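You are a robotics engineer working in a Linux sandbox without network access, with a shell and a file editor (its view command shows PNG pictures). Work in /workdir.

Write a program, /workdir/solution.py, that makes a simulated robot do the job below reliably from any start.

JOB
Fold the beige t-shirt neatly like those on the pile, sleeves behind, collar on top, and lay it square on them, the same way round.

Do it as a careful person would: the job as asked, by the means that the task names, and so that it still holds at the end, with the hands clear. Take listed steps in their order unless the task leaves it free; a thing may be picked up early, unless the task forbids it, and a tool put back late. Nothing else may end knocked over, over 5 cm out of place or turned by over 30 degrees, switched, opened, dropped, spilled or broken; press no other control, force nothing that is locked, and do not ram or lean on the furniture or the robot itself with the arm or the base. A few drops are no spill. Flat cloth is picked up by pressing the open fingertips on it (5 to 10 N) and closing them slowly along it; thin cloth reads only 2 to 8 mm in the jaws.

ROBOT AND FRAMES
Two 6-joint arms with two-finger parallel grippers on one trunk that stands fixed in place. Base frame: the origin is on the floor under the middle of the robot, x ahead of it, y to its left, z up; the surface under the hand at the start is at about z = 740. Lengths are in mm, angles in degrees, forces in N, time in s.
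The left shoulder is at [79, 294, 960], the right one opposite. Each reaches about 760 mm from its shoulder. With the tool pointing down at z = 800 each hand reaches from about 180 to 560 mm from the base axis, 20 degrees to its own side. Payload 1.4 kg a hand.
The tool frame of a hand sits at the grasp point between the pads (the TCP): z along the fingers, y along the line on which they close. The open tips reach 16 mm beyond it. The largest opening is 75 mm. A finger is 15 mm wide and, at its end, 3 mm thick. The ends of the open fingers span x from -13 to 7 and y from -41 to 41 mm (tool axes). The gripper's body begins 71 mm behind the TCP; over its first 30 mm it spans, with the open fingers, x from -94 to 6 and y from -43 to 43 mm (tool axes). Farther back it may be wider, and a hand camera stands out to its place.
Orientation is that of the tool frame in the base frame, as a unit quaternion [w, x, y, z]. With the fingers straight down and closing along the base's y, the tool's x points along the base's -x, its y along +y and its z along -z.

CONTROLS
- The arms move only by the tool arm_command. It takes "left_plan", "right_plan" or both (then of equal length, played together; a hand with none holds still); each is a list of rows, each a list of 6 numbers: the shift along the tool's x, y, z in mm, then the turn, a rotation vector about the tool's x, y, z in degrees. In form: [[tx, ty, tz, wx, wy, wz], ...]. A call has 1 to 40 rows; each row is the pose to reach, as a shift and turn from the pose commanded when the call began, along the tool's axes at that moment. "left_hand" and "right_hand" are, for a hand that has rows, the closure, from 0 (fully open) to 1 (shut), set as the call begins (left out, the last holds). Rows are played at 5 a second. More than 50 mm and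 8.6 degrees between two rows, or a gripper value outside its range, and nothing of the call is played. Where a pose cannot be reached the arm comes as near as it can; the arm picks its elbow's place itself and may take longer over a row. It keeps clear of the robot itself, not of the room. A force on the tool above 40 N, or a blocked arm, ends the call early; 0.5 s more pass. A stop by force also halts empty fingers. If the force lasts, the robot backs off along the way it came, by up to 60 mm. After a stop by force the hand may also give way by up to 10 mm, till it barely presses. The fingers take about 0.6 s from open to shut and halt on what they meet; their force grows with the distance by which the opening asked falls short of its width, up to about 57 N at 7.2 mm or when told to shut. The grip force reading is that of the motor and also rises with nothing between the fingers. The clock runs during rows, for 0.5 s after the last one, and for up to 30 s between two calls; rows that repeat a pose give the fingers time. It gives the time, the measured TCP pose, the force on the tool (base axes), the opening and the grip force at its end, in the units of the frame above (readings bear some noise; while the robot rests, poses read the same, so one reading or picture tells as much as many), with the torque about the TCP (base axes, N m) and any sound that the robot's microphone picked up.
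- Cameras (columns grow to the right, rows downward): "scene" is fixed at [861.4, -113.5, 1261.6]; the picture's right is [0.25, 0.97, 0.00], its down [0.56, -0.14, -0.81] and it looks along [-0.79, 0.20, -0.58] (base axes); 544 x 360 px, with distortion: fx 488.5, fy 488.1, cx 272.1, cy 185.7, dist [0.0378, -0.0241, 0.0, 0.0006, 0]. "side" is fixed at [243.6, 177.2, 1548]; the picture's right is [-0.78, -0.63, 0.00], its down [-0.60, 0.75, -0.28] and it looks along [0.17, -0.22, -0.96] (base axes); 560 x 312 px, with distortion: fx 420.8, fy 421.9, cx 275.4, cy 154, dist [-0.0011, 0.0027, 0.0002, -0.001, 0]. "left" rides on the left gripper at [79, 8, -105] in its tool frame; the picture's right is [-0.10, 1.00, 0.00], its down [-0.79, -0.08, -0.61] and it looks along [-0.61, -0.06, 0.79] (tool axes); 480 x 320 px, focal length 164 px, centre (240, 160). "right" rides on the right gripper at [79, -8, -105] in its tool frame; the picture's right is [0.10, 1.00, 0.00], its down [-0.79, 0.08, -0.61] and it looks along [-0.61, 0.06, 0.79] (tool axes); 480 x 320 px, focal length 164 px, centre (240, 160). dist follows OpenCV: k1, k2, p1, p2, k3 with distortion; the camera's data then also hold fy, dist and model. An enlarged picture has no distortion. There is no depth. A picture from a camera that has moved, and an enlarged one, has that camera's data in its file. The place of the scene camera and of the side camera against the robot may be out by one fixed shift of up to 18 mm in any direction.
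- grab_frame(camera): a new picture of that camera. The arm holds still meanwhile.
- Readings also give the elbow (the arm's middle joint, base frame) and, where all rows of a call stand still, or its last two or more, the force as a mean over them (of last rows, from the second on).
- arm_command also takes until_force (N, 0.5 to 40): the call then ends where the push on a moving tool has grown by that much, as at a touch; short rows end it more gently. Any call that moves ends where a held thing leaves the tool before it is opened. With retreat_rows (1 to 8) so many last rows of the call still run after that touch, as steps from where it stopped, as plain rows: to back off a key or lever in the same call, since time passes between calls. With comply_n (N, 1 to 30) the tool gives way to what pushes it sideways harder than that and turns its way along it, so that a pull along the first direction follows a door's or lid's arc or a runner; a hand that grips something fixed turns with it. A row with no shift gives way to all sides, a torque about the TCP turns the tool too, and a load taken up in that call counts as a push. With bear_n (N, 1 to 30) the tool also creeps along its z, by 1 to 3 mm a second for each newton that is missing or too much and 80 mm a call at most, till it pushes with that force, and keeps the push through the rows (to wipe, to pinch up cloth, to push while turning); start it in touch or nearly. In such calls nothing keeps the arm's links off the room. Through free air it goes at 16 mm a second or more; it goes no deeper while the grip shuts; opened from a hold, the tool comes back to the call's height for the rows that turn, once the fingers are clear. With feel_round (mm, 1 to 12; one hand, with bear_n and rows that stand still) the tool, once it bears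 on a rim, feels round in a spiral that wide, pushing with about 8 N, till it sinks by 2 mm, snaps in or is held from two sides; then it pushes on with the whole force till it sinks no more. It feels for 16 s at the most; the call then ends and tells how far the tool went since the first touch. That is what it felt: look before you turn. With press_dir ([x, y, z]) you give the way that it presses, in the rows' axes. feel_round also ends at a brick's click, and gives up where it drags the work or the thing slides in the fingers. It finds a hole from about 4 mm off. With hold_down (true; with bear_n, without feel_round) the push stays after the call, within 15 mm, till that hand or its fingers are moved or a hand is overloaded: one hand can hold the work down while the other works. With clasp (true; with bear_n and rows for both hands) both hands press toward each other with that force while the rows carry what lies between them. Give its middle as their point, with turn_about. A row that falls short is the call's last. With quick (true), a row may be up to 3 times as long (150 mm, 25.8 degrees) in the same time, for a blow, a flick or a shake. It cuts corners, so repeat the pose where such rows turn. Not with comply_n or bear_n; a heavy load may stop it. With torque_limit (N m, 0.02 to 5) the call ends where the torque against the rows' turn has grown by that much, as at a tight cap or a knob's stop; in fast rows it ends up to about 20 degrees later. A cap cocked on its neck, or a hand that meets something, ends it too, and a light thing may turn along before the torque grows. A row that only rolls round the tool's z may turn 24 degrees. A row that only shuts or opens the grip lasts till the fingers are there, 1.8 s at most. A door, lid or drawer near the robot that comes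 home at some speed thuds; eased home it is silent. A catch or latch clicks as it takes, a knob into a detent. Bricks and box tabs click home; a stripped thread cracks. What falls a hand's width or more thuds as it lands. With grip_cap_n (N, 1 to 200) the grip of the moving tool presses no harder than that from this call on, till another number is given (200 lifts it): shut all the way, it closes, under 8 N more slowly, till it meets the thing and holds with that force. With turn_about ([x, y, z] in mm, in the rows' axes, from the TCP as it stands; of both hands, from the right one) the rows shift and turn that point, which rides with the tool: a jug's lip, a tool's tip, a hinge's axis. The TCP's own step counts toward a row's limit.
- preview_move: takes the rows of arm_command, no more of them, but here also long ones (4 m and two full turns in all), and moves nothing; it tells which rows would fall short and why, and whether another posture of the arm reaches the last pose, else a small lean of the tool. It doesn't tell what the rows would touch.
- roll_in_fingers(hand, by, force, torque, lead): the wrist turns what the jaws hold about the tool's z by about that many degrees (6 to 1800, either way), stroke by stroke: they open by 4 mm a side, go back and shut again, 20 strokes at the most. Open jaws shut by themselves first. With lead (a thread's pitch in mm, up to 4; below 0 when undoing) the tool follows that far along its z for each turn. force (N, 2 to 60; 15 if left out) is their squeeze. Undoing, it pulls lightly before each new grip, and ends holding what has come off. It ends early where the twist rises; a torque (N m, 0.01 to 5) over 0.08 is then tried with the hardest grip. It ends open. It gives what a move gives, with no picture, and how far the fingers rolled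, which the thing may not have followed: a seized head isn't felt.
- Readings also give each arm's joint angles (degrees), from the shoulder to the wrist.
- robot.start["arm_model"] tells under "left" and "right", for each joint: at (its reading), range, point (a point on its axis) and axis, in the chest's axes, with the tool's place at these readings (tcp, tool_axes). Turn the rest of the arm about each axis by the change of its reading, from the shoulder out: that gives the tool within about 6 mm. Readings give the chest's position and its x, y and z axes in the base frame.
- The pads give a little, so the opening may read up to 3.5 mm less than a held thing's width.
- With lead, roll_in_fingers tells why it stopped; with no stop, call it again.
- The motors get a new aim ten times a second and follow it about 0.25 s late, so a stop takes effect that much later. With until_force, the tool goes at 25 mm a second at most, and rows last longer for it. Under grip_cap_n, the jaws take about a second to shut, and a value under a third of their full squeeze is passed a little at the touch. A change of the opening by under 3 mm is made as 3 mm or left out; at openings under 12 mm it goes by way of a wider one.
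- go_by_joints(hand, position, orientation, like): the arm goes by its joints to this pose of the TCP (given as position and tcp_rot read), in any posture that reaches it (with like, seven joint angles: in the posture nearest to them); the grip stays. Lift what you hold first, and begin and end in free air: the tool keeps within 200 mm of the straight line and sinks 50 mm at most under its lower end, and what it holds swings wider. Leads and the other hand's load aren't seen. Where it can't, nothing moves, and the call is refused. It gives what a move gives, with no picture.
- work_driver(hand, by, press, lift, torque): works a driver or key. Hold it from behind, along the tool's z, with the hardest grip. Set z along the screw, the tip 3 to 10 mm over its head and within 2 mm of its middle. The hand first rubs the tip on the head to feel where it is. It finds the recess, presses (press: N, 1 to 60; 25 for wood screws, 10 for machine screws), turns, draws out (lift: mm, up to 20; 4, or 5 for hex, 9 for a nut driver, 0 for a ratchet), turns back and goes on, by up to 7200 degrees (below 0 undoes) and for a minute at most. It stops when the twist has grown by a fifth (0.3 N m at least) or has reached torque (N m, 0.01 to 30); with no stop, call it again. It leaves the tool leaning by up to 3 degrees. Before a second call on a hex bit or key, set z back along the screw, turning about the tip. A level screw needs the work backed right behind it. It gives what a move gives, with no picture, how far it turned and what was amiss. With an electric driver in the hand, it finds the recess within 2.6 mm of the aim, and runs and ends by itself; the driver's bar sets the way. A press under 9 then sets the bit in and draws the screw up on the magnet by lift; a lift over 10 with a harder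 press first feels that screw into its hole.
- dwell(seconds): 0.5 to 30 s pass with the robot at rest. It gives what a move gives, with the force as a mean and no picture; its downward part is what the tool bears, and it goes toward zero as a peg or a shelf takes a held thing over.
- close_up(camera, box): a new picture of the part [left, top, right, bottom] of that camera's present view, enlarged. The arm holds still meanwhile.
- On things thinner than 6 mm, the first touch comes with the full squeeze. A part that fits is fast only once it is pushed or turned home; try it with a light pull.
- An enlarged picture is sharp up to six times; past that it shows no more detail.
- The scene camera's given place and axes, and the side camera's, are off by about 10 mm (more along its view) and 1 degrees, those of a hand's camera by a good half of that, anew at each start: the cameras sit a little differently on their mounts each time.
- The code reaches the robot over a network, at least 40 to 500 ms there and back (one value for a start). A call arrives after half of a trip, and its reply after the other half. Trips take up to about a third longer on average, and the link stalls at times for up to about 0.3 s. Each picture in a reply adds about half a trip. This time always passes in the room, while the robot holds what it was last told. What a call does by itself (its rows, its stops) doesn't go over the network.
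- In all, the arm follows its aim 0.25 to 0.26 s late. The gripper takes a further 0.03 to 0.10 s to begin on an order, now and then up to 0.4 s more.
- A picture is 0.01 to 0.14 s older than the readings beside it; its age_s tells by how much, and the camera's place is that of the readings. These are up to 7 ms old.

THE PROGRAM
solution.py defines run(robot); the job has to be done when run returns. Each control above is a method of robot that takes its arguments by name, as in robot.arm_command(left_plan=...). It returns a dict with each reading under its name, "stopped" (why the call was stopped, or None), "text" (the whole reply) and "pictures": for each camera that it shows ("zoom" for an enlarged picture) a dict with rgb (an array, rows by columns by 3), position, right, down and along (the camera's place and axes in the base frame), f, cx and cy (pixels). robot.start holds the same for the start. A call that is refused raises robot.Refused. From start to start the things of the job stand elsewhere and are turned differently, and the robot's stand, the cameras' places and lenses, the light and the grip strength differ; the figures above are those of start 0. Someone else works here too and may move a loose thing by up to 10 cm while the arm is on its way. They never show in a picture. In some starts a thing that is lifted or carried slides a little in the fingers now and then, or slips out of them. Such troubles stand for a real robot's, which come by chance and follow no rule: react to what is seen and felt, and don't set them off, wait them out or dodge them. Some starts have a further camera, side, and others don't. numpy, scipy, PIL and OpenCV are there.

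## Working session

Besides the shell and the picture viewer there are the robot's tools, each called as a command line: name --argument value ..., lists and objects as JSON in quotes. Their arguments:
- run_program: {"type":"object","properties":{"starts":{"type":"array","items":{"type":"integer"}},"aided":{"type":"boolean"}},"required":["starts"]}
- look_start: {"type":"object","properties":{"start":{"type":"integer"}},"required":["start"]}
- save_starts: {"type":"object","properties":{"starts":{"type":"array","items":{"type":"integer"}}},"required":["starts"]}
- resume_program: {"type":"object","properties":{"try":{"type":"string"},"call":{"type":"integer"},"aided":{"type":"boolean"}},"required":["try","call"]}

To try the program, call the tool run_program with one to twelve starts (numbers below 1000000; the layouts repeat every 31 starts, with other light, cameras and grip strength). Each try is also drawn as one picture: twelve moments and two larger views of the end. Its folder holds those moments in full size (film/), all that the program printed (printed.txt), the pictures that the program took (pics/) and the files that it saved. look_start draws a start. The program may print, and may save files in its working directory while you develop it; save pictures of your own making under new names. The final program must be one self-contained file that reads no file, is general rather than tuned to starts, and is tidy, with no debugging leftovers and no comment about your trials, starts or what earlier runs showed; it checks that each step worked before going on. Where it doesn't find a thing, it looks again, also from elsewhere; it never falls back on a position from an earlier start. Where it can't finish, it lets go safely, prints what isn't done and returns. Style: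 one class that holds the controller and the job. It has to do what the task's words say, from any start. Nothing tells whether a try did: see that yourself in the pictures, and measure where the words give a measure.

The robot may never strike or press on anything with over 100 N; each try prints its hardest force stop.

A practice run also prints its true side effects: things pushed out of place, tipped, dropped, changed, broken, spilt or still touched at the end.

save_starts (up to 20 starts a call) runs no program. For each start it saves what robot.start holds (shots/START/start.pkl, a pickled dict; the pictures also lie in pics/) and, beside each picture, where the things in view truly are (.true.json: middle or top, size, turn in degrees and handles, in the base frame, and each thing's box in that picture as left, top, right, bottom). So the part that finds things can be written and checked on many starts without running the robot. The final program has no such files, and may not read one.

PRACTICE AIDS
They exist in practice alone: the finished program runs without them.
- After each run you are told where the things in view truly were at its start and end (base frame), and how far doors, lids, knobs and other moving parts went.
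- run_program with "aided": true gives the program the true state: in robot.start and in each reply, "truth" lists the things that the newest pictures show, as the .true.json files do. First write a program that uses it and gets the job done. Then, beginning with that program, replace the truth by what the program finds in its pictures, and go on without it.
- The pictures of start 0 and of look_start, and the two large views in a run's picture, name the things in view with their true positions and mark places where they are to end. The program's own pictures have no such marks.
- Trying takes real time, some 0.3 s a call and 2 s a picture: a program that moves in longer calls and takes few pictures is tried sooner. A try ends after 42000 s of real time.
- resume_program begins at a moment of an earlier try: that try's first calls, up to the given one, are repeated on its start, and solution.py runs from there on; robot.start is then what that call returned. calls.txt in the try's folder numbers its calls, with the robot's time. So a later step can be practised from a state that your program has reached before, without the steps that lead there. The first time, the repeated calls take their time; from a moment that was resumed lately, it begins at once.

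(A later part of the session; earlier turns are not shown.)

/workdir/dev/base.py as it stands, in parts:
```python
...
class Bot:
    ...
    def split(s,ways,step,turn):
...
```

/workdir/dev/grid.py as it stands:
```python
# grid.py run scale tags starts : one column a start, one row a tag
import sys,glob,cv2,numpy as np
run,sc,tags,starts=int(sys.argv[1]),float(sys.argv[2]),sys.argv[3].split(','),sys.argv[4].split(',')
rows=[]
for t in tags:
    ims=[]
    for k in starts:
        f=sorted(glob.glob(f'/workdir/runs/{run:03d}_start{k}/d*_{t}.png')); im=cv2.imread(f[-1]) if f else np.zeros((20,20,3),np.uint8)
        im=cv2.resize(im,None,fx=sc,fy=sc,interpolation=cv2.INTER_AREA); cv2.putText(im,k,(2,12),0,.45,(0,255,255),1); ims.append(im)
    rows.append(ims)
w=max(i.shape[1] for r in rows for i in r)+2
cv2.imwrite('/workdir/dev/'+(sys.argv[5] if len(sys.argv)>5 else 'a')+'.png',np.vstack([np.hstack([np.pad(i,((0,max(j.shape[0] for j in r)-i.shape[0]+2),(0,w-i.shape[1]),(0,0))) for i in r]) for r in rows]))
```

run_program --starts '[17,20,26,30,0,1,2,3,6,8,9,10]' --aided true

```text
start 17: the program ran to its end; ended at 255 s after 152 calls; force stops 0; side effects: none; picture: runs/028_start17/film.png
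truly, at the start (base frame, mm): beige t-shirt middle [459.0, 89.0, 742.0], its own corners (two of the hem, then the upper outer ends) [[279.0, -133.0, 742.0], [191.0, 188.0, 742.0], [503.0, 363.0, 743.0], [636.0, -124.0, 743.0]], the middle of its top edge [654.0, 142.0, 742.0], 100% lying open; folded beige t-shirt middle [489.0, -321.0, 771.0], turned -64.0 degrees; folded beige t-shirt middle [489.0, -312.0, 750.0], turned -67.0 degrees; side handle middle [409.0, 505.0, 762.0], turned -75.0 degrees; water pan middle [194.0, 493.0, 772.0], turned -75.0 degrees; lid knob middle [307.0, 535.0, 757.0], turned -75.0 degrees; handle rest middle [402.0, 530.0, 750.0], turned -75.0 degrees; side handle middle [396.0, 554.0, 762.0], turned -75.0 degrees
truly, at the end (base frame, mm): beige t-shirt middle [476.0, -328.0, 793.0], its own corners (two of the hem, then the upper outer ends) [[518.0, -254.0, 793.0], [568.0, -372.0, 796.0], [488.0, -287.0, 786.0], [514.0, -342.0, 783.0]], the middle of its top edge [586.0, -281.0, 783.0], 31% lying open; water pan middle [194.0, 493.0, 772.0], turned -75.0 degrees; lid knob middle [307.0, 535.0, 757.0], turned -75.0 degrees; side handle middle [409.0, 505.0, 762.0], turned -75.0 degrees; side handle middle [396.0, 554.0, 762.0], turned -75.0 degrees; handle rest middle [402.0, 530.0, 750.0], turned -75.0 degrees; folded beige t-shirt middle [489.0, -321.0, 771.0], turned -64.0 degrees; fire door middle [112.0, 629.0, 784.0], turned -75.0 degrees; folded beige t-shirt middle [489.0, -312.0, 750.0], turned -67.0 degrees; smoker lid middle [314.0, 682.0, 775.0], turned -75.0 degrees; parts stand middle [88.0, 713.0, 763.0], turned -75.0 degrees
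Done: the shirt lies folded on the pile.

start 20: the program ran to its end; ended at 250 s after 152 calls; force stops 0; side effects: none; picture: runs/028_start20/film.png
truly, at the start (base frame, mm): beige t-shirt middle [459.0, 89.0, 742.0], its own corners (two of the hem, then the upper outer ends) [[279.0, -133.0, 742.0], [191.0, 188.0, 742.0], [503.0, 363.0, 743.0], [636.0, -124.0, 743.0]], the middle of its top edge [654.0, 142.0, 742.0], 100% lying open; side handle middle [409.0, 505.0, 762.0], turned -75.0 degrees; water pan middle [194.0, 493.0, 772.0], turned -75.0 degrees; lid knob middle [307.0, 535.0, 757.0], turned -75.0 degrees; handle rest middle [402.0, 530.0, 750.0], turned -75.0 degrees; side handle middle [396.0, 554.0, 762.0], turned -75.0 degrees; folded beige t-shirt middle [496.0, -330.0, 771.0], turned -82.0 degrees; folded beige t-shirt middle [497.0, -322.0, 750.0], turned -85.0 degrees
truly, at the end (base frame, mm): beige t-shirt middle [479.0, -327.0, 795.0], its own corners (two of the hem, then the upper outer ends) [[555.0, -288.0, 784.0], [560.0, -382.0, 794.0], [477.0, -281.0, 794.0], [516.0, -364.0, 782.0]], the middle of its top edge [600.0, -315.0, 783.0], 29% lying open; water pan middle [194.0, 493.0, 772.0], turned -75.0 degrees; lid knob middle [307.0, 535.0, 757.0], turned -75.0 degrees; side handle middle [409.0, 505.0, 762.0], turned -75.0 degrees; handle rest middle [402.0, 530.0, 750.0], turned -75.0 degrees; folded beige t-shirt middle [496.0, -330.0, 771.0], turned -82.0 degrees; fire door middle [112.0, 629.0, 784.0], turned -75.0 degrees; folded beige t-shirt middle [497.0, -322.0, 750.0], turned -85.0 degrees; parts stand middle [88.0, 713.0, 763.0], turned -75.0 degrees
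Done: the shirt lies folded on the pile.

start 26: the program ran to its end; ended at 293 s after 152 calls; force stops 0; side effects: none; picture: runs/028_start26/film.png
truly, at the start (base frame, mm): beige t-shirt middle [459.0, 18.0, 742.0], its own corners (two of the hem, then the upper outer ends) [[279.0, -204.0, 742.0], [191.0, 118.0, 742.0], [503.0, 292.0, 743.0], [636.0, -195.0, 743.0]], the middle of its top edge [654.0, 72.0, 742.0], 100% lying open; side handle middle [409.0, 435.0, 762.0], turned -75.0 degrees; water pan middle [194.0, 423.0, 772.0], turned -75.0 degrees; folded beige t-shirt middle [473.0, -386.0, 771.0], turned -79.0 degrees; lid knob middle [307.0, 464.0, 757.0], turned -75.0 degrees; folded beige t-shirt middle [474.0, -378.0, 750.0], turned -82.0 degrees; handle rest middle [402.0, 459.0, 750.0], turned -75.0 degrees; side handle middle [396.0, 483.0, 762.0], turned -75.0 degrees
truly, at the end (base frame, mm): beige t-shirt middle [461.0, -391.0, 793.0], its own corners (two of the hem, then the upper outer ends) [[539.0, -334.0, 785.0], [544.0, -442.0, 791.0], [483.0, -368.0, 786.0], [503.0, -423.0, 783.0]], the middle of its top edge [576.0, -363.0, 783.0], 31% lying open; lid knob middle [307.0, 464.0, 757.0], turned -75.0 degrees; water pan middle [194.0, 423.0, 772.0], turned -75.0 degrees; side handle middle [409.0, 435.0, 762.0], turned -75.0 degrees; side handle middle [396.0, 483.0, 762.0], turned -75.0 degrees; handle rest middle [402.0, 459.0, 750.0], turned -75.0 degrees; fire door middle [112.0, 558.0, 784.0], turned -75.0 degrees; smoker lid middle [314.0, 611.0, 775.0], turned -75.0 degrees; folded beige t-shirt middle [473.0, -386.0, 771.0], turned -79.0 degrees; folded beige t-shirt middle [474.0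, -378.0, 750.0], turned -82.0 degrees; parts stand middle [88.0, 642.0, 763.0], turned -75.0 degrees
Done: the shirt lies folded on the pile.

start 30: the program ran to its end; ended at 245 s after 151 calls; force stops 0; side effects: none; picture: runs/028_start30/film.png
truly, at the start (base frame, mm): beige t-shirt middle [459.0, -53.0, 742.0], its own corners (two of the hem, then the upper outer ends) [[279.0, -274.0, 742.0], [191.0, 47.0, 742.0], [503.0, 221.0, 743.0], [636.0, -266.0, 743.0]], the middle of its top edge [654.0, 1.0, 742.0], 100% lying open; folded beige t-shirt middle [502.0, -456.0, 771.0], turned -61.0 degrees; folded beige t-shirt middle [504.0, -449.0, 750.0], turned -63.0 degrees; water pan middle [194.0, 352.0, 772.0], turned -75.0 degrees; side handle middle [409.0, 364.0, 762.0], turned -75.0 degrees; lid knob middle [307.0, 393.0, 757.0], turned -75.0 degrees; handle rest middle [402.0, 388.0, 750.0], turned -75.0 degrees; side handle middle [396.0, 412.0, 762.0], turned -75.0 degrees
truly, at the end (base frame, mm): beige t-shirt middle [488.0, -467.0, 793.0], its own corners (two of the hem, then the upper outer ends) [[542.0, -389.0, 784.0], [578.0, -483.0, 794.0], [483.0, -426.0, 789.0], [527.0, -473.0, 790.0]], the middle of its top edge [593.0, -410.0, 783.0], 31% lying open; lid knob middle [307.0, 393.0, 757.0], turned -75.0 degrees; water pan middle [194.0, 352.0, 772.0], turned -75.0 degrees; smoker lid middle [314.0, 540.0, 775.0], turned -75.0 degrees; fire door middle [112.0, 488.0, 784.0], turned -75.0 degrees; side handle middle [396.0, 412.0, 762.0], turned -75.0 degrees; side handle middle [409.0, 364.0, 762.0], turned -75.0 degrees; handle rest middle [402.0, 388.0, 750.0], turned -75.0 degrees; folded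 beige t-shirt middle [502.0, -456.0, 771.0], turned -61.0 degrees; parts stand middle [88.0, 572.0, 763.0], turned -75.0 degrees; folded beige t-shirt middle [504.0, -449.0, 750.0], turned -63.0 degrees; fire bowl middle [238.0, 753.0, 790.0], turned -75.0 degrees; leaflet middle [606.0, 605.0, 873.0], turned -75.0 degrees
Done: the shirt lies folded on the pile.

start 0: the program ran to its end; ended at 249 s after 150 calls; force stops 0; side effects: none; picture: runs/028_start0/film.png
truly, at the start (base frame, mm): beige t-shirt middle [494.0, 53.0, 742.0], its own corners (two of the hem, then the upper outer ends) [[315.0, -168.0, 742.0], [227.0, 153.0, 742.0], [538.0, 327.0, 743.0], [671.0, -160.0, 743.0]], the middle of its top edge [690.0, 107.0, 742.0], 100% lying open; side handle middle [444.0, 470.0, 762.0], turned -75.0 degrees; water pan middle [230.0, 458.0, 772.0], turned -75.0 degrees; lid knob middle [343.0, 499.0, 757.0], turned -75.0 degrees; handle rest middle [438.0, 494.0, 750.0], turned -75.0 degrees; side handle middle [431.0, 518.0, 762.0], turned -75.0 degrees; folded beige t-shirt middle [522.0, -326.0, 771.0], turned -80.0 degrees; folded beige t-shirt middle [523.0, -318.0, 750.0], turned -83.0 degrees
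truly, at the end (base frame, mm): beige t-shirt middle [508.0, -333.0, 793.0], its own corners (two of the hem, then the upper outer ends) [[597.0, -282.0, 783.0], [571.0, -393.0, 793.0], [519.0, -291.0, 791.0], [550.0, -371.0, 783.0]], the middle of its top edge [626.0, -318.0, 783.0], 30% lying open; water pan middle [230.0, 458.0, 772.0], turned -75.0 degrees; lid knob middle [343.0, 499.0, 757.0], turned -75.0 degrees; fire door middle [148.0, 594.0, 784.0], turned -75.0 degrees; handle rest middle [438.0, 494.0, 750.0], turned -75.0 degrees; folded beige t-shirt middle [522.0, -326.0, 771.0], turned -80.0 degrees; folded beige t-shirt middle [523.0, -318.0, 750.0], turned -83.0 degrees; parts stand middle [123.0, 678.0, 763.0], turned -75.0 degrees
Done: the shirt lies folded on the pile.

start 1: the program ran to its end; ended at 292 s after 149 calls; force stops 0; side effects: none; picture: runs/028_start1/film.png
truly, at the start (base frame, mm): beige t-shirt middle [494.0, 124.0, 742.0], its own corners (two of the hem, then the upper outer ends) [[315.0, -98.0, 742.0], [227.0, 224.0, 742.0], [538.0, 398.0, 743.0], [671.0, -89.0, 743.0]], the middle of its top edge [690.0, 178.0, 742.0], 100% lying open; folded beige t-shirt middle [508.0, -275.0, 771.0], turned -81.0 degrees; folded beige t-shirt middle [509.0, -267.0, 750.0], turned -84.0 degrees; water pan middle [230.0, 529.0, 772.0], turned -75.0 degrees; side handle middle [444.0, 541.0, 762.0], turned -75.0 degrees; lid knob middle [343.0, 570.0, 757.0], turned -75.0 degrees; handle rest middle [438.0, 565.0, 750.0], turned -75.0 degrees; side handle middle [431.0, 589.0, 762.0], turned -75.0 degrees
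truly, at the end (base frame, mm): beige t-shirt middle [487.0, -265.0, 795.0], its own corners (two of the hem, then the upper outer ends) [[560.0, -234.0, 797.0], [564.0, -321.0, 802.0], [503.0, -217.0, 792.0], [530.0, -318.0, 783.0]], the middle of its top edge [604.0, -253.0, 783.0], 27% lying open; water pan middle [230.0, 529.0, 772.0], turned -75.0 degrees; lid knob middle [343.0, 570.0, 757.0], turned -75.0 degrees; side handle middle [431.0, 589.0, 762.0], turned -75.0 degrees; fire door middle [148.0, 664.0, 784.0], turned -75.0 degrees; folded beige t-shirt middle [508.0, -275.0, 771.0], turned -81.0 degrees; handle rest middle [438.0, 565.0, 750.0], turned -75.0 degrees; folded beige t-shirt middle [509.0, -267.0, 750.0], turned -84.0 degrees; smoker lid middle [349.0, 717.0, 775.0], turned -75.0 degrees; parts stand middle [123.0, 748.0, 763.0], turned -75.0 degrees
Done: the shirt lies folded on the pile.

start 2: the program ran to its end; ended at 269 s after 146 calls; force stops 0; side effects: none; picture: runs/028_start2/film.png
truly, at the start (base frame, mm): beige t-shirt middle [494.0, 53.0, 742.0], its own corners (two of the hem, then the upper outer ends) [[315.0, -168.0, 742.0], [227.0, 153.0, 742.0], [538.0, 327.0, 743.0], [671.0, -160.0, 743.0]], the middle of its top edge [690.0, 107.0, 742.0], 100% lying open; side handle middle [444.0, 470.0, 762.0], turned -75.0 degrees; water pan middle [230.0, 458.0, 772.0], turned -75.0 degrees; lid knob middle [343.0, 499.0, 757.0], turned -75.0 degrees; folded beige t-shirt middle [543.0, -331.0, 771.0], turned -96.0 degrees; handle rest middle [438.0, 494.0, 750.0], turned -75.0 degrees; folded beige t-shirt middle [546.0, -327.0, 750.0], turned -99.0 degrees; side handle middle [431.0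, 518.0, 762.0], turned -75.0 degrees
truly, at the end (base frame, mm): beige t-shirt middle [526.0, -327.0, 794.0], its own corners (two of the hem, then the upper outer ends) [[609.0, -301.0, 786.0], [565.0, -396.0, 801.0], [563.0, -291.0, 790.0], [560.0, -380.0, 783.0]], the middle of its top edge [645.0, -338.0, 783.0], 31% lying open; water pan middle [230.0, 458.0, 772.0], turned -75.0 degrees; lid knob middle [343.0, 499.0, 757.0], turned -75.0 degrees; fire door middle [148.0, 594.0, 784.0], turned -75.0 degrees; side handle middle [444.0, 470.0, 762.0], turned -75.0 degrees; side handle middle [431.0, 518.0, 762.0], turned -75.0 degrees; handle rest middle [438.0, 494.0, 750.0], turned -75.0 degrees; smoker lid middle [349.0, 646.0, 775.0], turned -75.0 degrees; folded beige t-shirt middle [543.0, -331.0, 771.0], turned -96.0 degrees; folded beige t-shirt middle [546.0, -327.0, 750.0], turned -99.0 degrees; parts stand middle [123.0, 678.0, 763.0], turned -75.0 degrees
Done: the shirt lies folded on the pile.

start 3: the program ran to its end; ended at 267 s after 156 calls; force stops 0; side effects: none; picture: runs/028_start3/film.png
truly, at the start (base frame, mm): beige t-shirt middle [459.0, 89.0, 742.0], its own corners (two of the hem, then the upper outer ends) [[279.0, -133.0, 742.0], [191.0, 188.0, 742.0], [503.0, 363.0, 743.0], [636.0, -124.0, 743.0]], the middle of its top edge [654.0, 142.0, 742.0], 100% lying open; side handle middle [409.0, 505.0, 762.0], turned -75.0 degrees; lid knob middle [307.0, 535.0, 757.0], turned -75.0 degrees; water pan middle [194.0, 493.0, 772.0], turned -75.0 degrees; handle rest middle [402.0, 530.0, 750.0], turned -75.0 degrees; side handle middle [396.0, 554.0, 762.0], turned -75.0 degrees; folded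 beige t-shirt middle [482.0, -295.0, 771.0], turned -81.0 degrees; folded beige t-shirt middle [482.0, -288.0, 750.0], turned -83.0 degrees
truly, at the end (base frame, mm): beige t-shirt middle [465.0, -296.0, 794.0], its own corners (two of the hem, then the upper outer ends) [[552.0, -252.0, 785.0], [532.0, -347.0, 792.0], [477.0, -247.0, 792.0], [510.0, -339.0, 782.0]], the middle of its top edge [581.0, -281.0, 783.0], 29% lying open; water pan middle [194.0, 493.0, 772.0], turned -75.0 degrees; folded beige t-shirt middle [482.0, -295.0, 771.0], turned -81.0 degrees; folded beige t-shirt middle [482.0, -288.0, 750.0], turned -83.0 degrees
Done: the shirt lies folded on the pile.

start 6: the program ran to its end; ended at 310 s after 152 calls; force stops 0; side effects: none; picture: runs/028_start6/film.png
truly, at the start (base frame, mm): beige t-shirt middle [459.0, 160.0, 742.0], its own corners (two of the hem, then the upper outer ends) [[279.0, -62.0, 742.0], [191.0, 259.0, 742.0], [503.0, 433.0, 743.0], [636.0, -54.0, 743.0]], the middle of its top edge [654.0, 213.0, 742.0], 100% lying open; folded beige t-shirt middle [487.0, -283.0, 771.0], turned -88.0 degrees; folded beige t-shirt middle [489.0, -277.0, 750.0], turned -90.0 degrees; water pan middle [194.0, 564.0, 772.0], turned -75.0 degrees; side handle middle [409.0, 576.0, 762.0], turned -75.0 degrees; lid knob middle [307.0, 605.0, 757.0], turned -75.0 degrees; handle rest middle [402.0, 600.0, 750.0], turned -75.0 degrees; side handle middle [396.0, 624.0, 762.0], turned -75.0 degrees
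truly, at the end (base frame, mm): beige t-shirt middle [469.0, -287.0, 794.0], its own corners (two of the hem, then the upper outer ends) [[560.0, -248.0, 785.0], [517.0, -338.0, 802.0], [477.0, -248.0, 792.0], [510.0, -326.0, 783.0]], the middle of its top edge [585.0, -291.0, 783.0], 30% lying open; water pan middle [194.0, 564.0, 772.0], turned -75.0 degrees; lid knob middle [307.0, 605.0, 757.0], turned -75.0 degrees; side handle middle [409.0, 576.0, 762.0], turned -75.0 degrees; side handle middle [396.0, 624.0, 762.0], turned -75.0 degrees; handle rest middle [402.0, 600.0, 750.0], turned -75.0 degrees; folded beige t-shirt middle [487.0, -283.0, 771.0], turned -88.0 degrees; folded beige t-shirt middle [489.0, -277.0, 750.0], turned -90.0 degrees; fire door middle [112.0, 700.0, 784.0], turned -75.0 degrees; smoker lid middle [314.0, 752.0, 775.0], turned -75.0 degrees
Done: the shirt lies folded on the pile.

start 8: the program ran to its end; ended at 273 s after 152 calls; force stops 0; side effects: none; picture: runs/028_start8/film.png
truly, at the start (base frame, mm): beige t-shirt middle [459.0, 18.0, 742.0], its own corners (two of the hem, then the upper outer ends) [[279.0, -204.0, 742.0], [191.0, 118.0, 742.0], [503.0, 292.0, 743.0], [636.0, -195.0, 743.0]], the middle of its top edge [654.0, 72.0, 742.0], 100% lying open; side handle middle [409.0, 435.0, 762.0], turned -75.0 degrees; water pan middle [194.0, 423.0, 772.0], turned -75.0 degrees; lid knob middle [307.0, 464.0, 757.0], turned -75.0 degrees; handle rest middle [402.0, 459.0, 750.0], turned -75.0 degrees; side handle middle [396.0, 483.0, 762.0], turned -75.0 degrees; folded beige t-shirt middle [471.0, -392.0, 771.0], turned -81.0 degrees
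truly, at the end (base frame, mm): beige t-shirt middle [456.0, -389.0, 794.0], its own corners (two of the hem, then the upper outer ends) [[534.0, -343.0, 786.0], [514.0, -424.0, 804.0], [458.0, -365.0, 787.0], [496.0, -416.0, 790.0]], the middle of its top edge [573.0, -365.0, 783.0], 31% lying open; lid knob middle [307.0, 464.0, 757.0], turned -75.0 degrees; water pan middle [194.0, 423.0, 772.0], turned -75.0 degrees; side handle middle [409.0, 435.0, 762.0], turned -75.0 degrees; side handle middle [396.0, 483.0, 762.0], turned -75.0 degrees; fire door middle [112.0, 558.0, 784.0], turned -75.0 degrees; handle rest middle [402.0, 459.0, 750.0], turned -75.0 degrees; smoker lid middle [314.0, 611.0, 775.0], turned -75.0 degrees; folded beige t-shirt middle [471.0, -392.0, 771.0], turned -81.0 degrees; folded beige t-shirt middle [471.0, -384.0, 750.0], turned -84.0 degrees; parts stand middle [88.0, 642.0, 763.0], turned -75.0 degrees
Done: the shirt lies folded on the pile.

start 9: the program ran to its end; ended at 287 s after 152 calls; force stops 0; side effects: none; picture: runs/028_start9/film.png
truly, at the start (base frame, mm): beige t-shirt middle [459.0, 18.0, 742.0], its own corners (two of the hem, then the upper outer ends) [[279.0, -204.0, 742.0], [191.0, 118.0, 742.0], [503.0, 292.0, 743.0], [636.0, -195.0, 743.0]], the middle of its top edge [654.0, 72.0, 742.0], 100% lying open; side handle middle [409.0, 435.0, 762.0], turned -75.0 degrees; lid knob middle [307.0, 464.0, 757.0], turned -75.0 degrees; water pan middle [194.0, 423.0, 772.0], turned -75.0 degrees; handle rest middle [402.0, 459.0, 750.0], turned -75.0 degrees; side handle middle [396.0, 483.0, 762.0], turned -75.0 degrees; folded beige t-shirt middle [471.0, -390.0, 771.0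], turned -86.0 degrees; folded beige t-shirt middle [473.0, -384.0, 750.0], turned -89.0 degrees; smoker lid middle [314.0, 611.0, 775.0], turned -75.0 degrees
truly, at the end (base frame, mm): beige t-shirt middle [451.0, -385.0, 793.0], its own corners (two of the hem, then the upper outer ends) [[531.0, -355.0, 786.0], [502.0, -435.0, 798.0], [450.0, -340.0, 796.0], [497.0, -433.0, 782.0]], the middle of its top edge [563.0, -375.0, 784.0], 29% lying open; water pan middle [194.0, 423.0, 772.0], turned -75.0 degrees; folded beige t-shirt middle [471.0, -390.0, 771.0], turned -86.0 degrees; folded beige t-shirt middle [473.0, -384.0, 750.0], turned -89.0 degrees; parts stand middle [88.0, 642.0, 763.0], turned -75.0 degrees; leaflet middle [606.0, 675.0, 873.0], turned -75.0 degrees
Done: the shirt lies folded on the pile.

start 10: the program ran to its end; ended at 275 s after 152 calls; force stops 0; side effects: none; picture: runs/028_start10/film.png
truly, at the start (base frame, mm): beige t-shirt middle [459.0, 18.0, 742.0], its own corners (two of the hem, then the upper outer ends) [[279.0, -204.0, 742.0], [191.0, 118.0, 742.0], [503.0, 292.0, 743.0], [636.0, -195.0, 743.0]], the middle of its top edge [654.0, 72.0, 742.0], 100% lying open; folded beige t-shirt middle [463.0, -370.0, 771.0], turned -83.0 degrees; folded beige t-shirt middle [464.0, -362.0, 750.0], turned -85.0 degrees; water pan middle [194.0, 423.0, 772.0], turned -75.0 degrees; side handle middle [409.0, 435.0, 762.0], turned -75.0 degrees; lid knob middle [307.0, 464.0, 757.0], turned -75.0 degrees; handle rest middle [402.0, 459.0, 750.0], turned -75.0 degrees; side handle middle [396.0, 483.0, 762.0], turned -75.0 degrees
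truly, at the end (base frame, mm): beige t-shirt middle [450.0, -379.0, 794.0], its own corners (two of the hem, then the upper outer ends) [[529.0, -336.0, 787.0], [517.0, -433.0, 792.0], [464.0, -337.0, 794.0], [497.0, -417.0, 782.0]], the middle of its top edge [570.0, -367.0, 783.0], 30% lying open; lid knob middle [307.0, 464.0, 757.0], turned -75.0 degrees; water pan middle [194.0, 423.0, 772.0], turned -75.0 degrees; side handle middle [409.0, 435.0, 762.0], turned -75.0 degrees; side handle middle [396.0, 483.0, 762.0], turned -75.0 degrees; handle rest middle [402.0, 459.0, 750.0], turned -75.0 degrees; fire door middle [112.0, 558.0, 784.0], turned -75.0 degrees; smoker lid middle [314.0, 611.0, 775.0], turned -75.0 degrees; folded beige t-shirt middle [463.0, -370.0, 771.0], turned -83.0 degrees; folded beige t-shirt middle [464.0, -362.0, 750.0], turned -85.0 degrees; parts stand middle [88.0, 642.0, 763.0], turned -75.0 degrees
Done: the shirt lies folded on the pile.
```

```bash
cd /workdir && python3 dev/wid.py 28 | cut -c1-175; grep -h "RESULT\|VARIANT" runs/028_start*/log.txt | sed 's/\[[0-9]* t=[0-9]*\] //' | cut -c1-130; python3 dev/grid.py 28 0.72 final 17,20,26,30,0,1 a; python3 dev/grid.py 28 0.72 final 2,3,6,8,9,10 b; python3 -c "
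import cv2,numpy as np
cv2.imwrite('dev/a.png',np.vstack([cv2.imread('dev/a.png'),cv2.imread('dev/b.png')]))"
```

```text
28   0 fold  66 swung  -77 edge 308 235  -1.3 put 302 -66 lean 33 | u -118 105  left  92 right -100 (med  -97 in  -93) W 192 L 223 fill 0.90 neck 104 -10 top 39
28   1 fold  61 swung  -83 edge 315 241  -3.1 put 306 -68 lean 32 | u -121 105  left  99 right  -77 (med  -76 in  -72) W 176 L 226 fill 0.92 neck  98   7 top 40
28   2 fold  66 swung  -76 edge 306 250  -2.7 put 298 -68 lean 32 | u -122 107  left  95 right  -93 (med  -90 in  -86) W 188 L 229 fill 0.92 neck 102   4 top 36
28   3 fold  67 swung  -79 edge 312 246  -6.2 put 297 -68 lean 32 | u -116 106  left  92 right  -91 (med  -89 in  -85) W 183 L 222 fill 0.92 neck 100  -2 top 36
28   6 fold  66 swung  -80 edge 311 240  -3.0 put 305 -69 lean 32 | u -122 100  left  87 right  -97 (med  -95 in  -93) W 183 L 222 fill 0.91 neck  98 -11 top 38
28   8 fold  71 swung  -73 edge 311 258  -5.5 put 306 -65 lean 33 | u -118 110  left 105 right -105 (med  -87 in  -81) W 210 L 228 fill 0.84 neck 105  11 top 37
28   9 fold  68 swung  -72 edge 306 246  -1.9 put 296 -64 lean 33 | u -122 112  left 103 right  -98 (med  -81 in  -77) W 201 L 234 fill 0.85 neck  93   9 top 34
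28  10 fold  67 swung  -78 edge 312 234   1.1 put 296 -67 lean 32 | u -115 111  left  91 right -100 (med  -98 in  -91) W 191 L 226 fill 0.92 neck 107 -10 top 38
28  17 fold  66 swung  -73 edge 318 256  -6.7 put 302 -66 lean 33 | u -114 110  left  99 right -101 (med  -98 in  -94) W 199 L 223 fill 0.91 neck 105  -7 top 36
28  20 fold  68 swung  -79 edge 308 243  -6.1 put 306 -66 lean 32 | u -114 105  left  94 right  -88 (med  -84 in  -79) W 182 L 219 fill 0.88 neck 105   0 top 43
28  26 fold  75 swung  -69 edge 310 260  -3.1 put 297 -69 lean 33 | u -114 110  left  98 right -106 (med -101 in  -97) W 204 L 225 fill 0.89 neck 105   3 top 36
28  30 fold  72 swung  -67 edge 314 252  -4.7 put 300 -67 lean 29 | u -120 108  left 105 right -109 (med -101 in  -95) W 214 L 228 fill 0.88 neck 102  -4 top 34
VARIANT 0 {} {'fold': 65} {} {'high': 27, 'end': -63, 'far': -74, 'shift': -7}
RESULT [ 6.5 10.5 -4.5 -3.5] 10 0 93.0
VARIANT 1 {} {'fold': 65} {} {'high': 23, 'end': -63, 'far': -74, 'shift': -7}
RESULT [  8.5 -12.5  -4.5   4.5] 8 14 96.0
VARIANT 10 {} {'fold': 65} {} {'high': 23, 'end': -63, 'far': -74, 'shift': -14}
RESULT [ 7.5 10.5 -0.5 -3.5] 16 -6 90.0
VARIANT 17 {} {'fold': 65} {} {'high': 27, 'end': -63, 'far': -74, 'shift': -7}
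RESULT [ 1.5 11.5  1.5  3.5] 14 -2 96.0
VARIANT 2 {} {'fold': 65} {} {'high': 27, 'end': -63, 'far': -74, 'shift': -14}
RESULT [ 6.5  2.5 -1.5  1.5] 12 6 95.0
VARIANT 20 {} {'fold': 65} {} {'high': 23, 'end': -63, 'far': -74, 'shift': -7}
RESULT [ 2.5 -3.5 -4.5 -0.5] 14 4 94.0
VARIANT 26 {} {'fold': 65} {} {'high': 27, 'end': -63, 'far': -74, 'shift': -14}
RESULT [ 3.5 16.5  0.5  3.5] 14 8 94.0
VARIANT 3 {} {'fold': 65} {} {'high': 23, 'end': -63, 'far': -74, 'shift': -14}
RESULT [ 4.5  0.5 -2.5 -1.5] 10 6 94.0
VARIANT 30 {} {'fold': 65} {} {'high': 23, 'end': -63, 'far': -74, 'shift': -14}
RESULT [ 5.5 15.5 -0.5  7.5] 10 -4 95.0
VARIANT 6 {} {'fold': 65} {} {'high': 27, 'end': -63, 'far': -74, 'shift': -7}
RESULT [ 7.5  7.5 -6.5 -7.5] 10 -2 92.0
VARIANT 8 {} {'fold': 65} {} {'high': 23, 'end': -63, 'far': -74, 'shift': -7}
RESULT [ 6.5 17.5  2.5  9.5] 18 12 96.0
VARIANT 9 {} {'fold': 65} {} {'high': 27, 'end': -63, 'far': -74, 'shift': -14}
RESULT [13.5  9.5 -0.5  6.5] 12 12 92.0
```

View /workdir/dev/a.png

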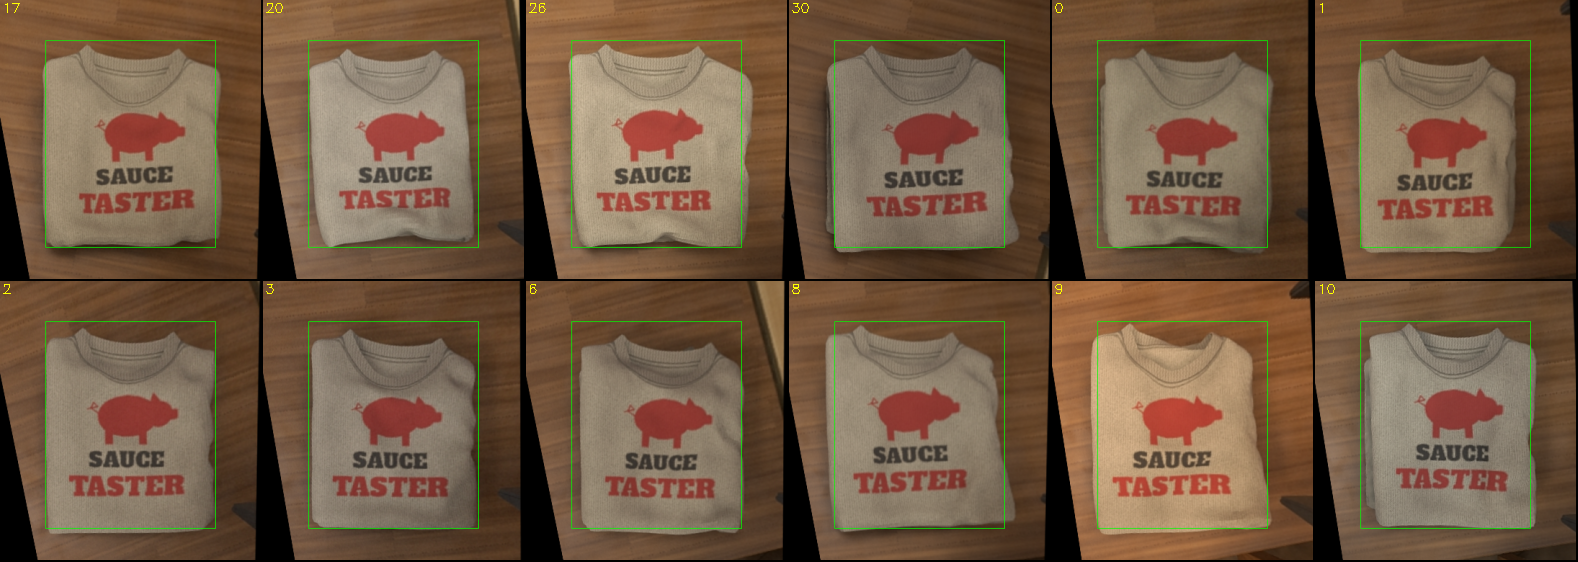

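```bash
cd /workdir && cp dev/job.py dev/job_v8.py && cp dev/core.py dev/core_v8.py && grep -h "pressed" runs/028_start*/log.txt runs/026_start*/log.txt | python3 -c "
import sys,re,numpy as np
D=[]
for l in sys.stdin:
    for m in re.finditer(r\"'(left|right)': \(array\(\[([^\]]*)\]\), \[([^\]]*)\]\",l): D.append([float(x) for x in m[2].split(',')]+[float(x) for x in m[3].split(',')])
D=np.array(D); print(len(D)); print(np.percentile(np.hypot(D[:,0],D[:,1]),[50,90,100]),np.percentile(D[:,2],[0,50,100]),np.percentile(D[:,5],[0,10,50,90,100]))"
grep -h "\.\. " runs/028_start*/log.txt | sed 's/\[[0-9]* t=[0-9]*\] *//; s/[0-9]\+/N/g' | cut -c1-200 | sort | uniq -c | sort -rn | head; grep -h "shut" runs/028_start*/log.txt | wc -l; grep -h "calibrated" runs/028_start*/log.txt | grep -o '\] \[[01]\.[0-9., ]*\]' | python3 -c "
import sys,numpy as np
for l in sys.stdin: a=eval(l[2:]); print(round(np.percentile(a,15),2),end=' ')"; echo; grep -h "\] pile\|\] refit" runs/028_start*/log.txt | awk '{print $3,$NF}' | sort -k1,1 -k2,2n | awk '{a[$1]=a[$1]" "$2} END{for(k in a) print k,a[k]}'; cat dev/fake.py | head -50
```

```text
120
[2.21697735 4.59194166 7.119691  ] [-5.3   1.95  7.9 ] [ 4.6   6.38  8.75 11.81 17.5 ]
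      2 .. None ["left hand out of reach, approached as far as the arm can: row N (row N: the arm would meet the robot's body; short by N.N mm and N.N degrees)"]
48
1.0 0.99 1.0 0.98 1.0 0.98 0.97 1.0 0.95 1.0 1.0 0.92 
refit  221 235 236 238 242 244 252 255 257 258 260 263 270 272 277 278 280 283 287 288 290 291 292 292 292 293 294 295 295 295 297 299 301 304 307 308 308 309 310 311 321 323 323 326 328 332 353
pile  335 355 385 396 402 407 411 413 414 422 426 433 437 437 456 462 465 467 468 471 474 482 526 532
# kinematic stand-in for the robot, to catch exceptions and unreachable poses before a real run
import sys,pickle,os; sys.path.insert(0,'/workdir/dev'); sys.path.insert(0,'/workdir')
import numpy as np,cv2
from scipy.spatial.transform import Rotation as Rot
import pnp
from kin import Arm
class Fake:
    class Refused(Exception): pass
    def __init__(s,k):
        s.start=pickle.load(open(f'/workdir/shots/{k}/start.pkl','rb')); s.r=dict(s.start); s.o,s.M=pnp.frame(k); s.r['text']=''; s.r['stopped']=None
        s.p={};s.m={}; s.arm={h:Arm(s.start['arm_model'][h],np.array(s.start['chest position'])) for h in('left','right')}; s.q={h:None for h in s.arm}
        for h in('left','right'):
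            q=s.r[h+'_tcp_rot']; R=Rot.from_quat(q[1:]+q[:1]).as_matrix(); p=np.array(s.r[h+'_position']); s.p[h]=p,R; c=s.start['pictures'][h]
            s.m[h]=R.T@(c['position']-p),np.array([c['right'],c['down'],c['along']])@R
        poly=np.vstack([pnp.HALF,pnp.HALF[-2:0:-1]*[1,-1]]); s.G=np.zeros((1400,1400),np.uint8); cv2.fillPoly(s.G,[(poly[:,::-1]+[700,400]).astype(np.int32)],1)
        from sig import PILE; px,py,a=PILE[k]; a=np.radians(a); c=np.array([[1,1],[1,-1],[-1,-1],[-1,1]])*[112,94]@np.array([[np.cos(a),np.sin(a)],[-np.sin(a),np.cos(a)]])+[px,py]; cv2.fillPoly(s.G,[(((c-s.o)@s.M.T)[:,::-1]+[700,400]).astype(np.int32)],1)
    def arm_command(s,**k):
        s.r=dict(s.r); n=0
        for h in('left','right'):
            if h+'_plan' not in k: continue
            p,R=s.p[h]; last=np.zeros(6); n=len(k[h+'_plan']); assert n<=40
            for row in np.array(k[h+'_plan']):
                Q=Rot.from_rotvec(row[3:],degrees=True); assert np.linalg.norm(row[:3]-last[:3])<=50,('step',row,last); assert np.degrees((Q*Rot.from_rotvec(last[3:],degrees=True).inv()).magnitude())<=8.6,'turn'; last=row
                s.p[h]=p+R@row[:3],R@Q.as_matrix(); s.q[h],e=s.arm[h].ik(*s.p[h],s.q[h])
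                if e>2: print('UNREACHABLE',h,s.p[h][0].round(),e.round(),s.q[h].round())
            s.r[h+'_position']=s.p[h][0].tolist(); q=Rot.from_matrix(s.p[h][1]).as_quat(); s.r[h+'_tcp_rot']=[q[3],*q[:3]]
            if h+'_hand' in k: s.r[h+'_grip_width']=max(3,75*(1-k[h+'_hand']))
        s.r['t']+=n/5+.5; return s.r
    def close_up(s,camera,box): return {'pictures':{'zoom':s.grab_frame(camera)['pictures'][camera]}}
    def preview_move(s,**k): return {'text':''}
    def grab_frame(s,camera):
        h=camera if camera in s.p else 'left'; p,R=s.p[h]; o,M=s.m[h]; M=M@R.T; c=dict(position=p+R@o,right=M[0],down=M[1],along=M[2],f=164.1,cx=240.,cy=160.)
        yy,xx=np.mgrid[0:320,0:480]; d=pnp.rays(c,np.c_[xx.ravel(),yy.ravel()]+.5); t=(742-c['position'][2])/np.minimum(d[:,2],-1e-3); uv=(c['position'][:2]+d[:,:2]*t[:,None]-s.o)@s.M.T
        m=s.G[np.clip(uv[:,0]+400,0,1399).astype(int),np.clip(uv[:,1]+700,0,1399).astype(int)].reshape(320,480,1)
        c['rgb']=np.where(m,[190,165,130],[150,100,60]).astype(np.uint8)
        for sg in(-1,1):
            q=(np.array([4.3,sg*39,15])-o)@s.m[h][1].T; x,y=q[:2]/q[2]*164.1+[240,160]; cv2.fillPoly(c['rgb'],[np.int32([[x,y],[x-sg*3,y+70],[x+sg*70,y+70]])],(30,30,30))
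        return {'pictures':{camera:c}}
if __name__=='__main__':
    os.makedirs('/tmp/fake',exist_ok=True); os.chdir('/tmp/fake'); import solution
    for k in sys.argv[1:]: solution.run(Fake(int(k)))
    print(open('log.txt').read()[-6000:])
```

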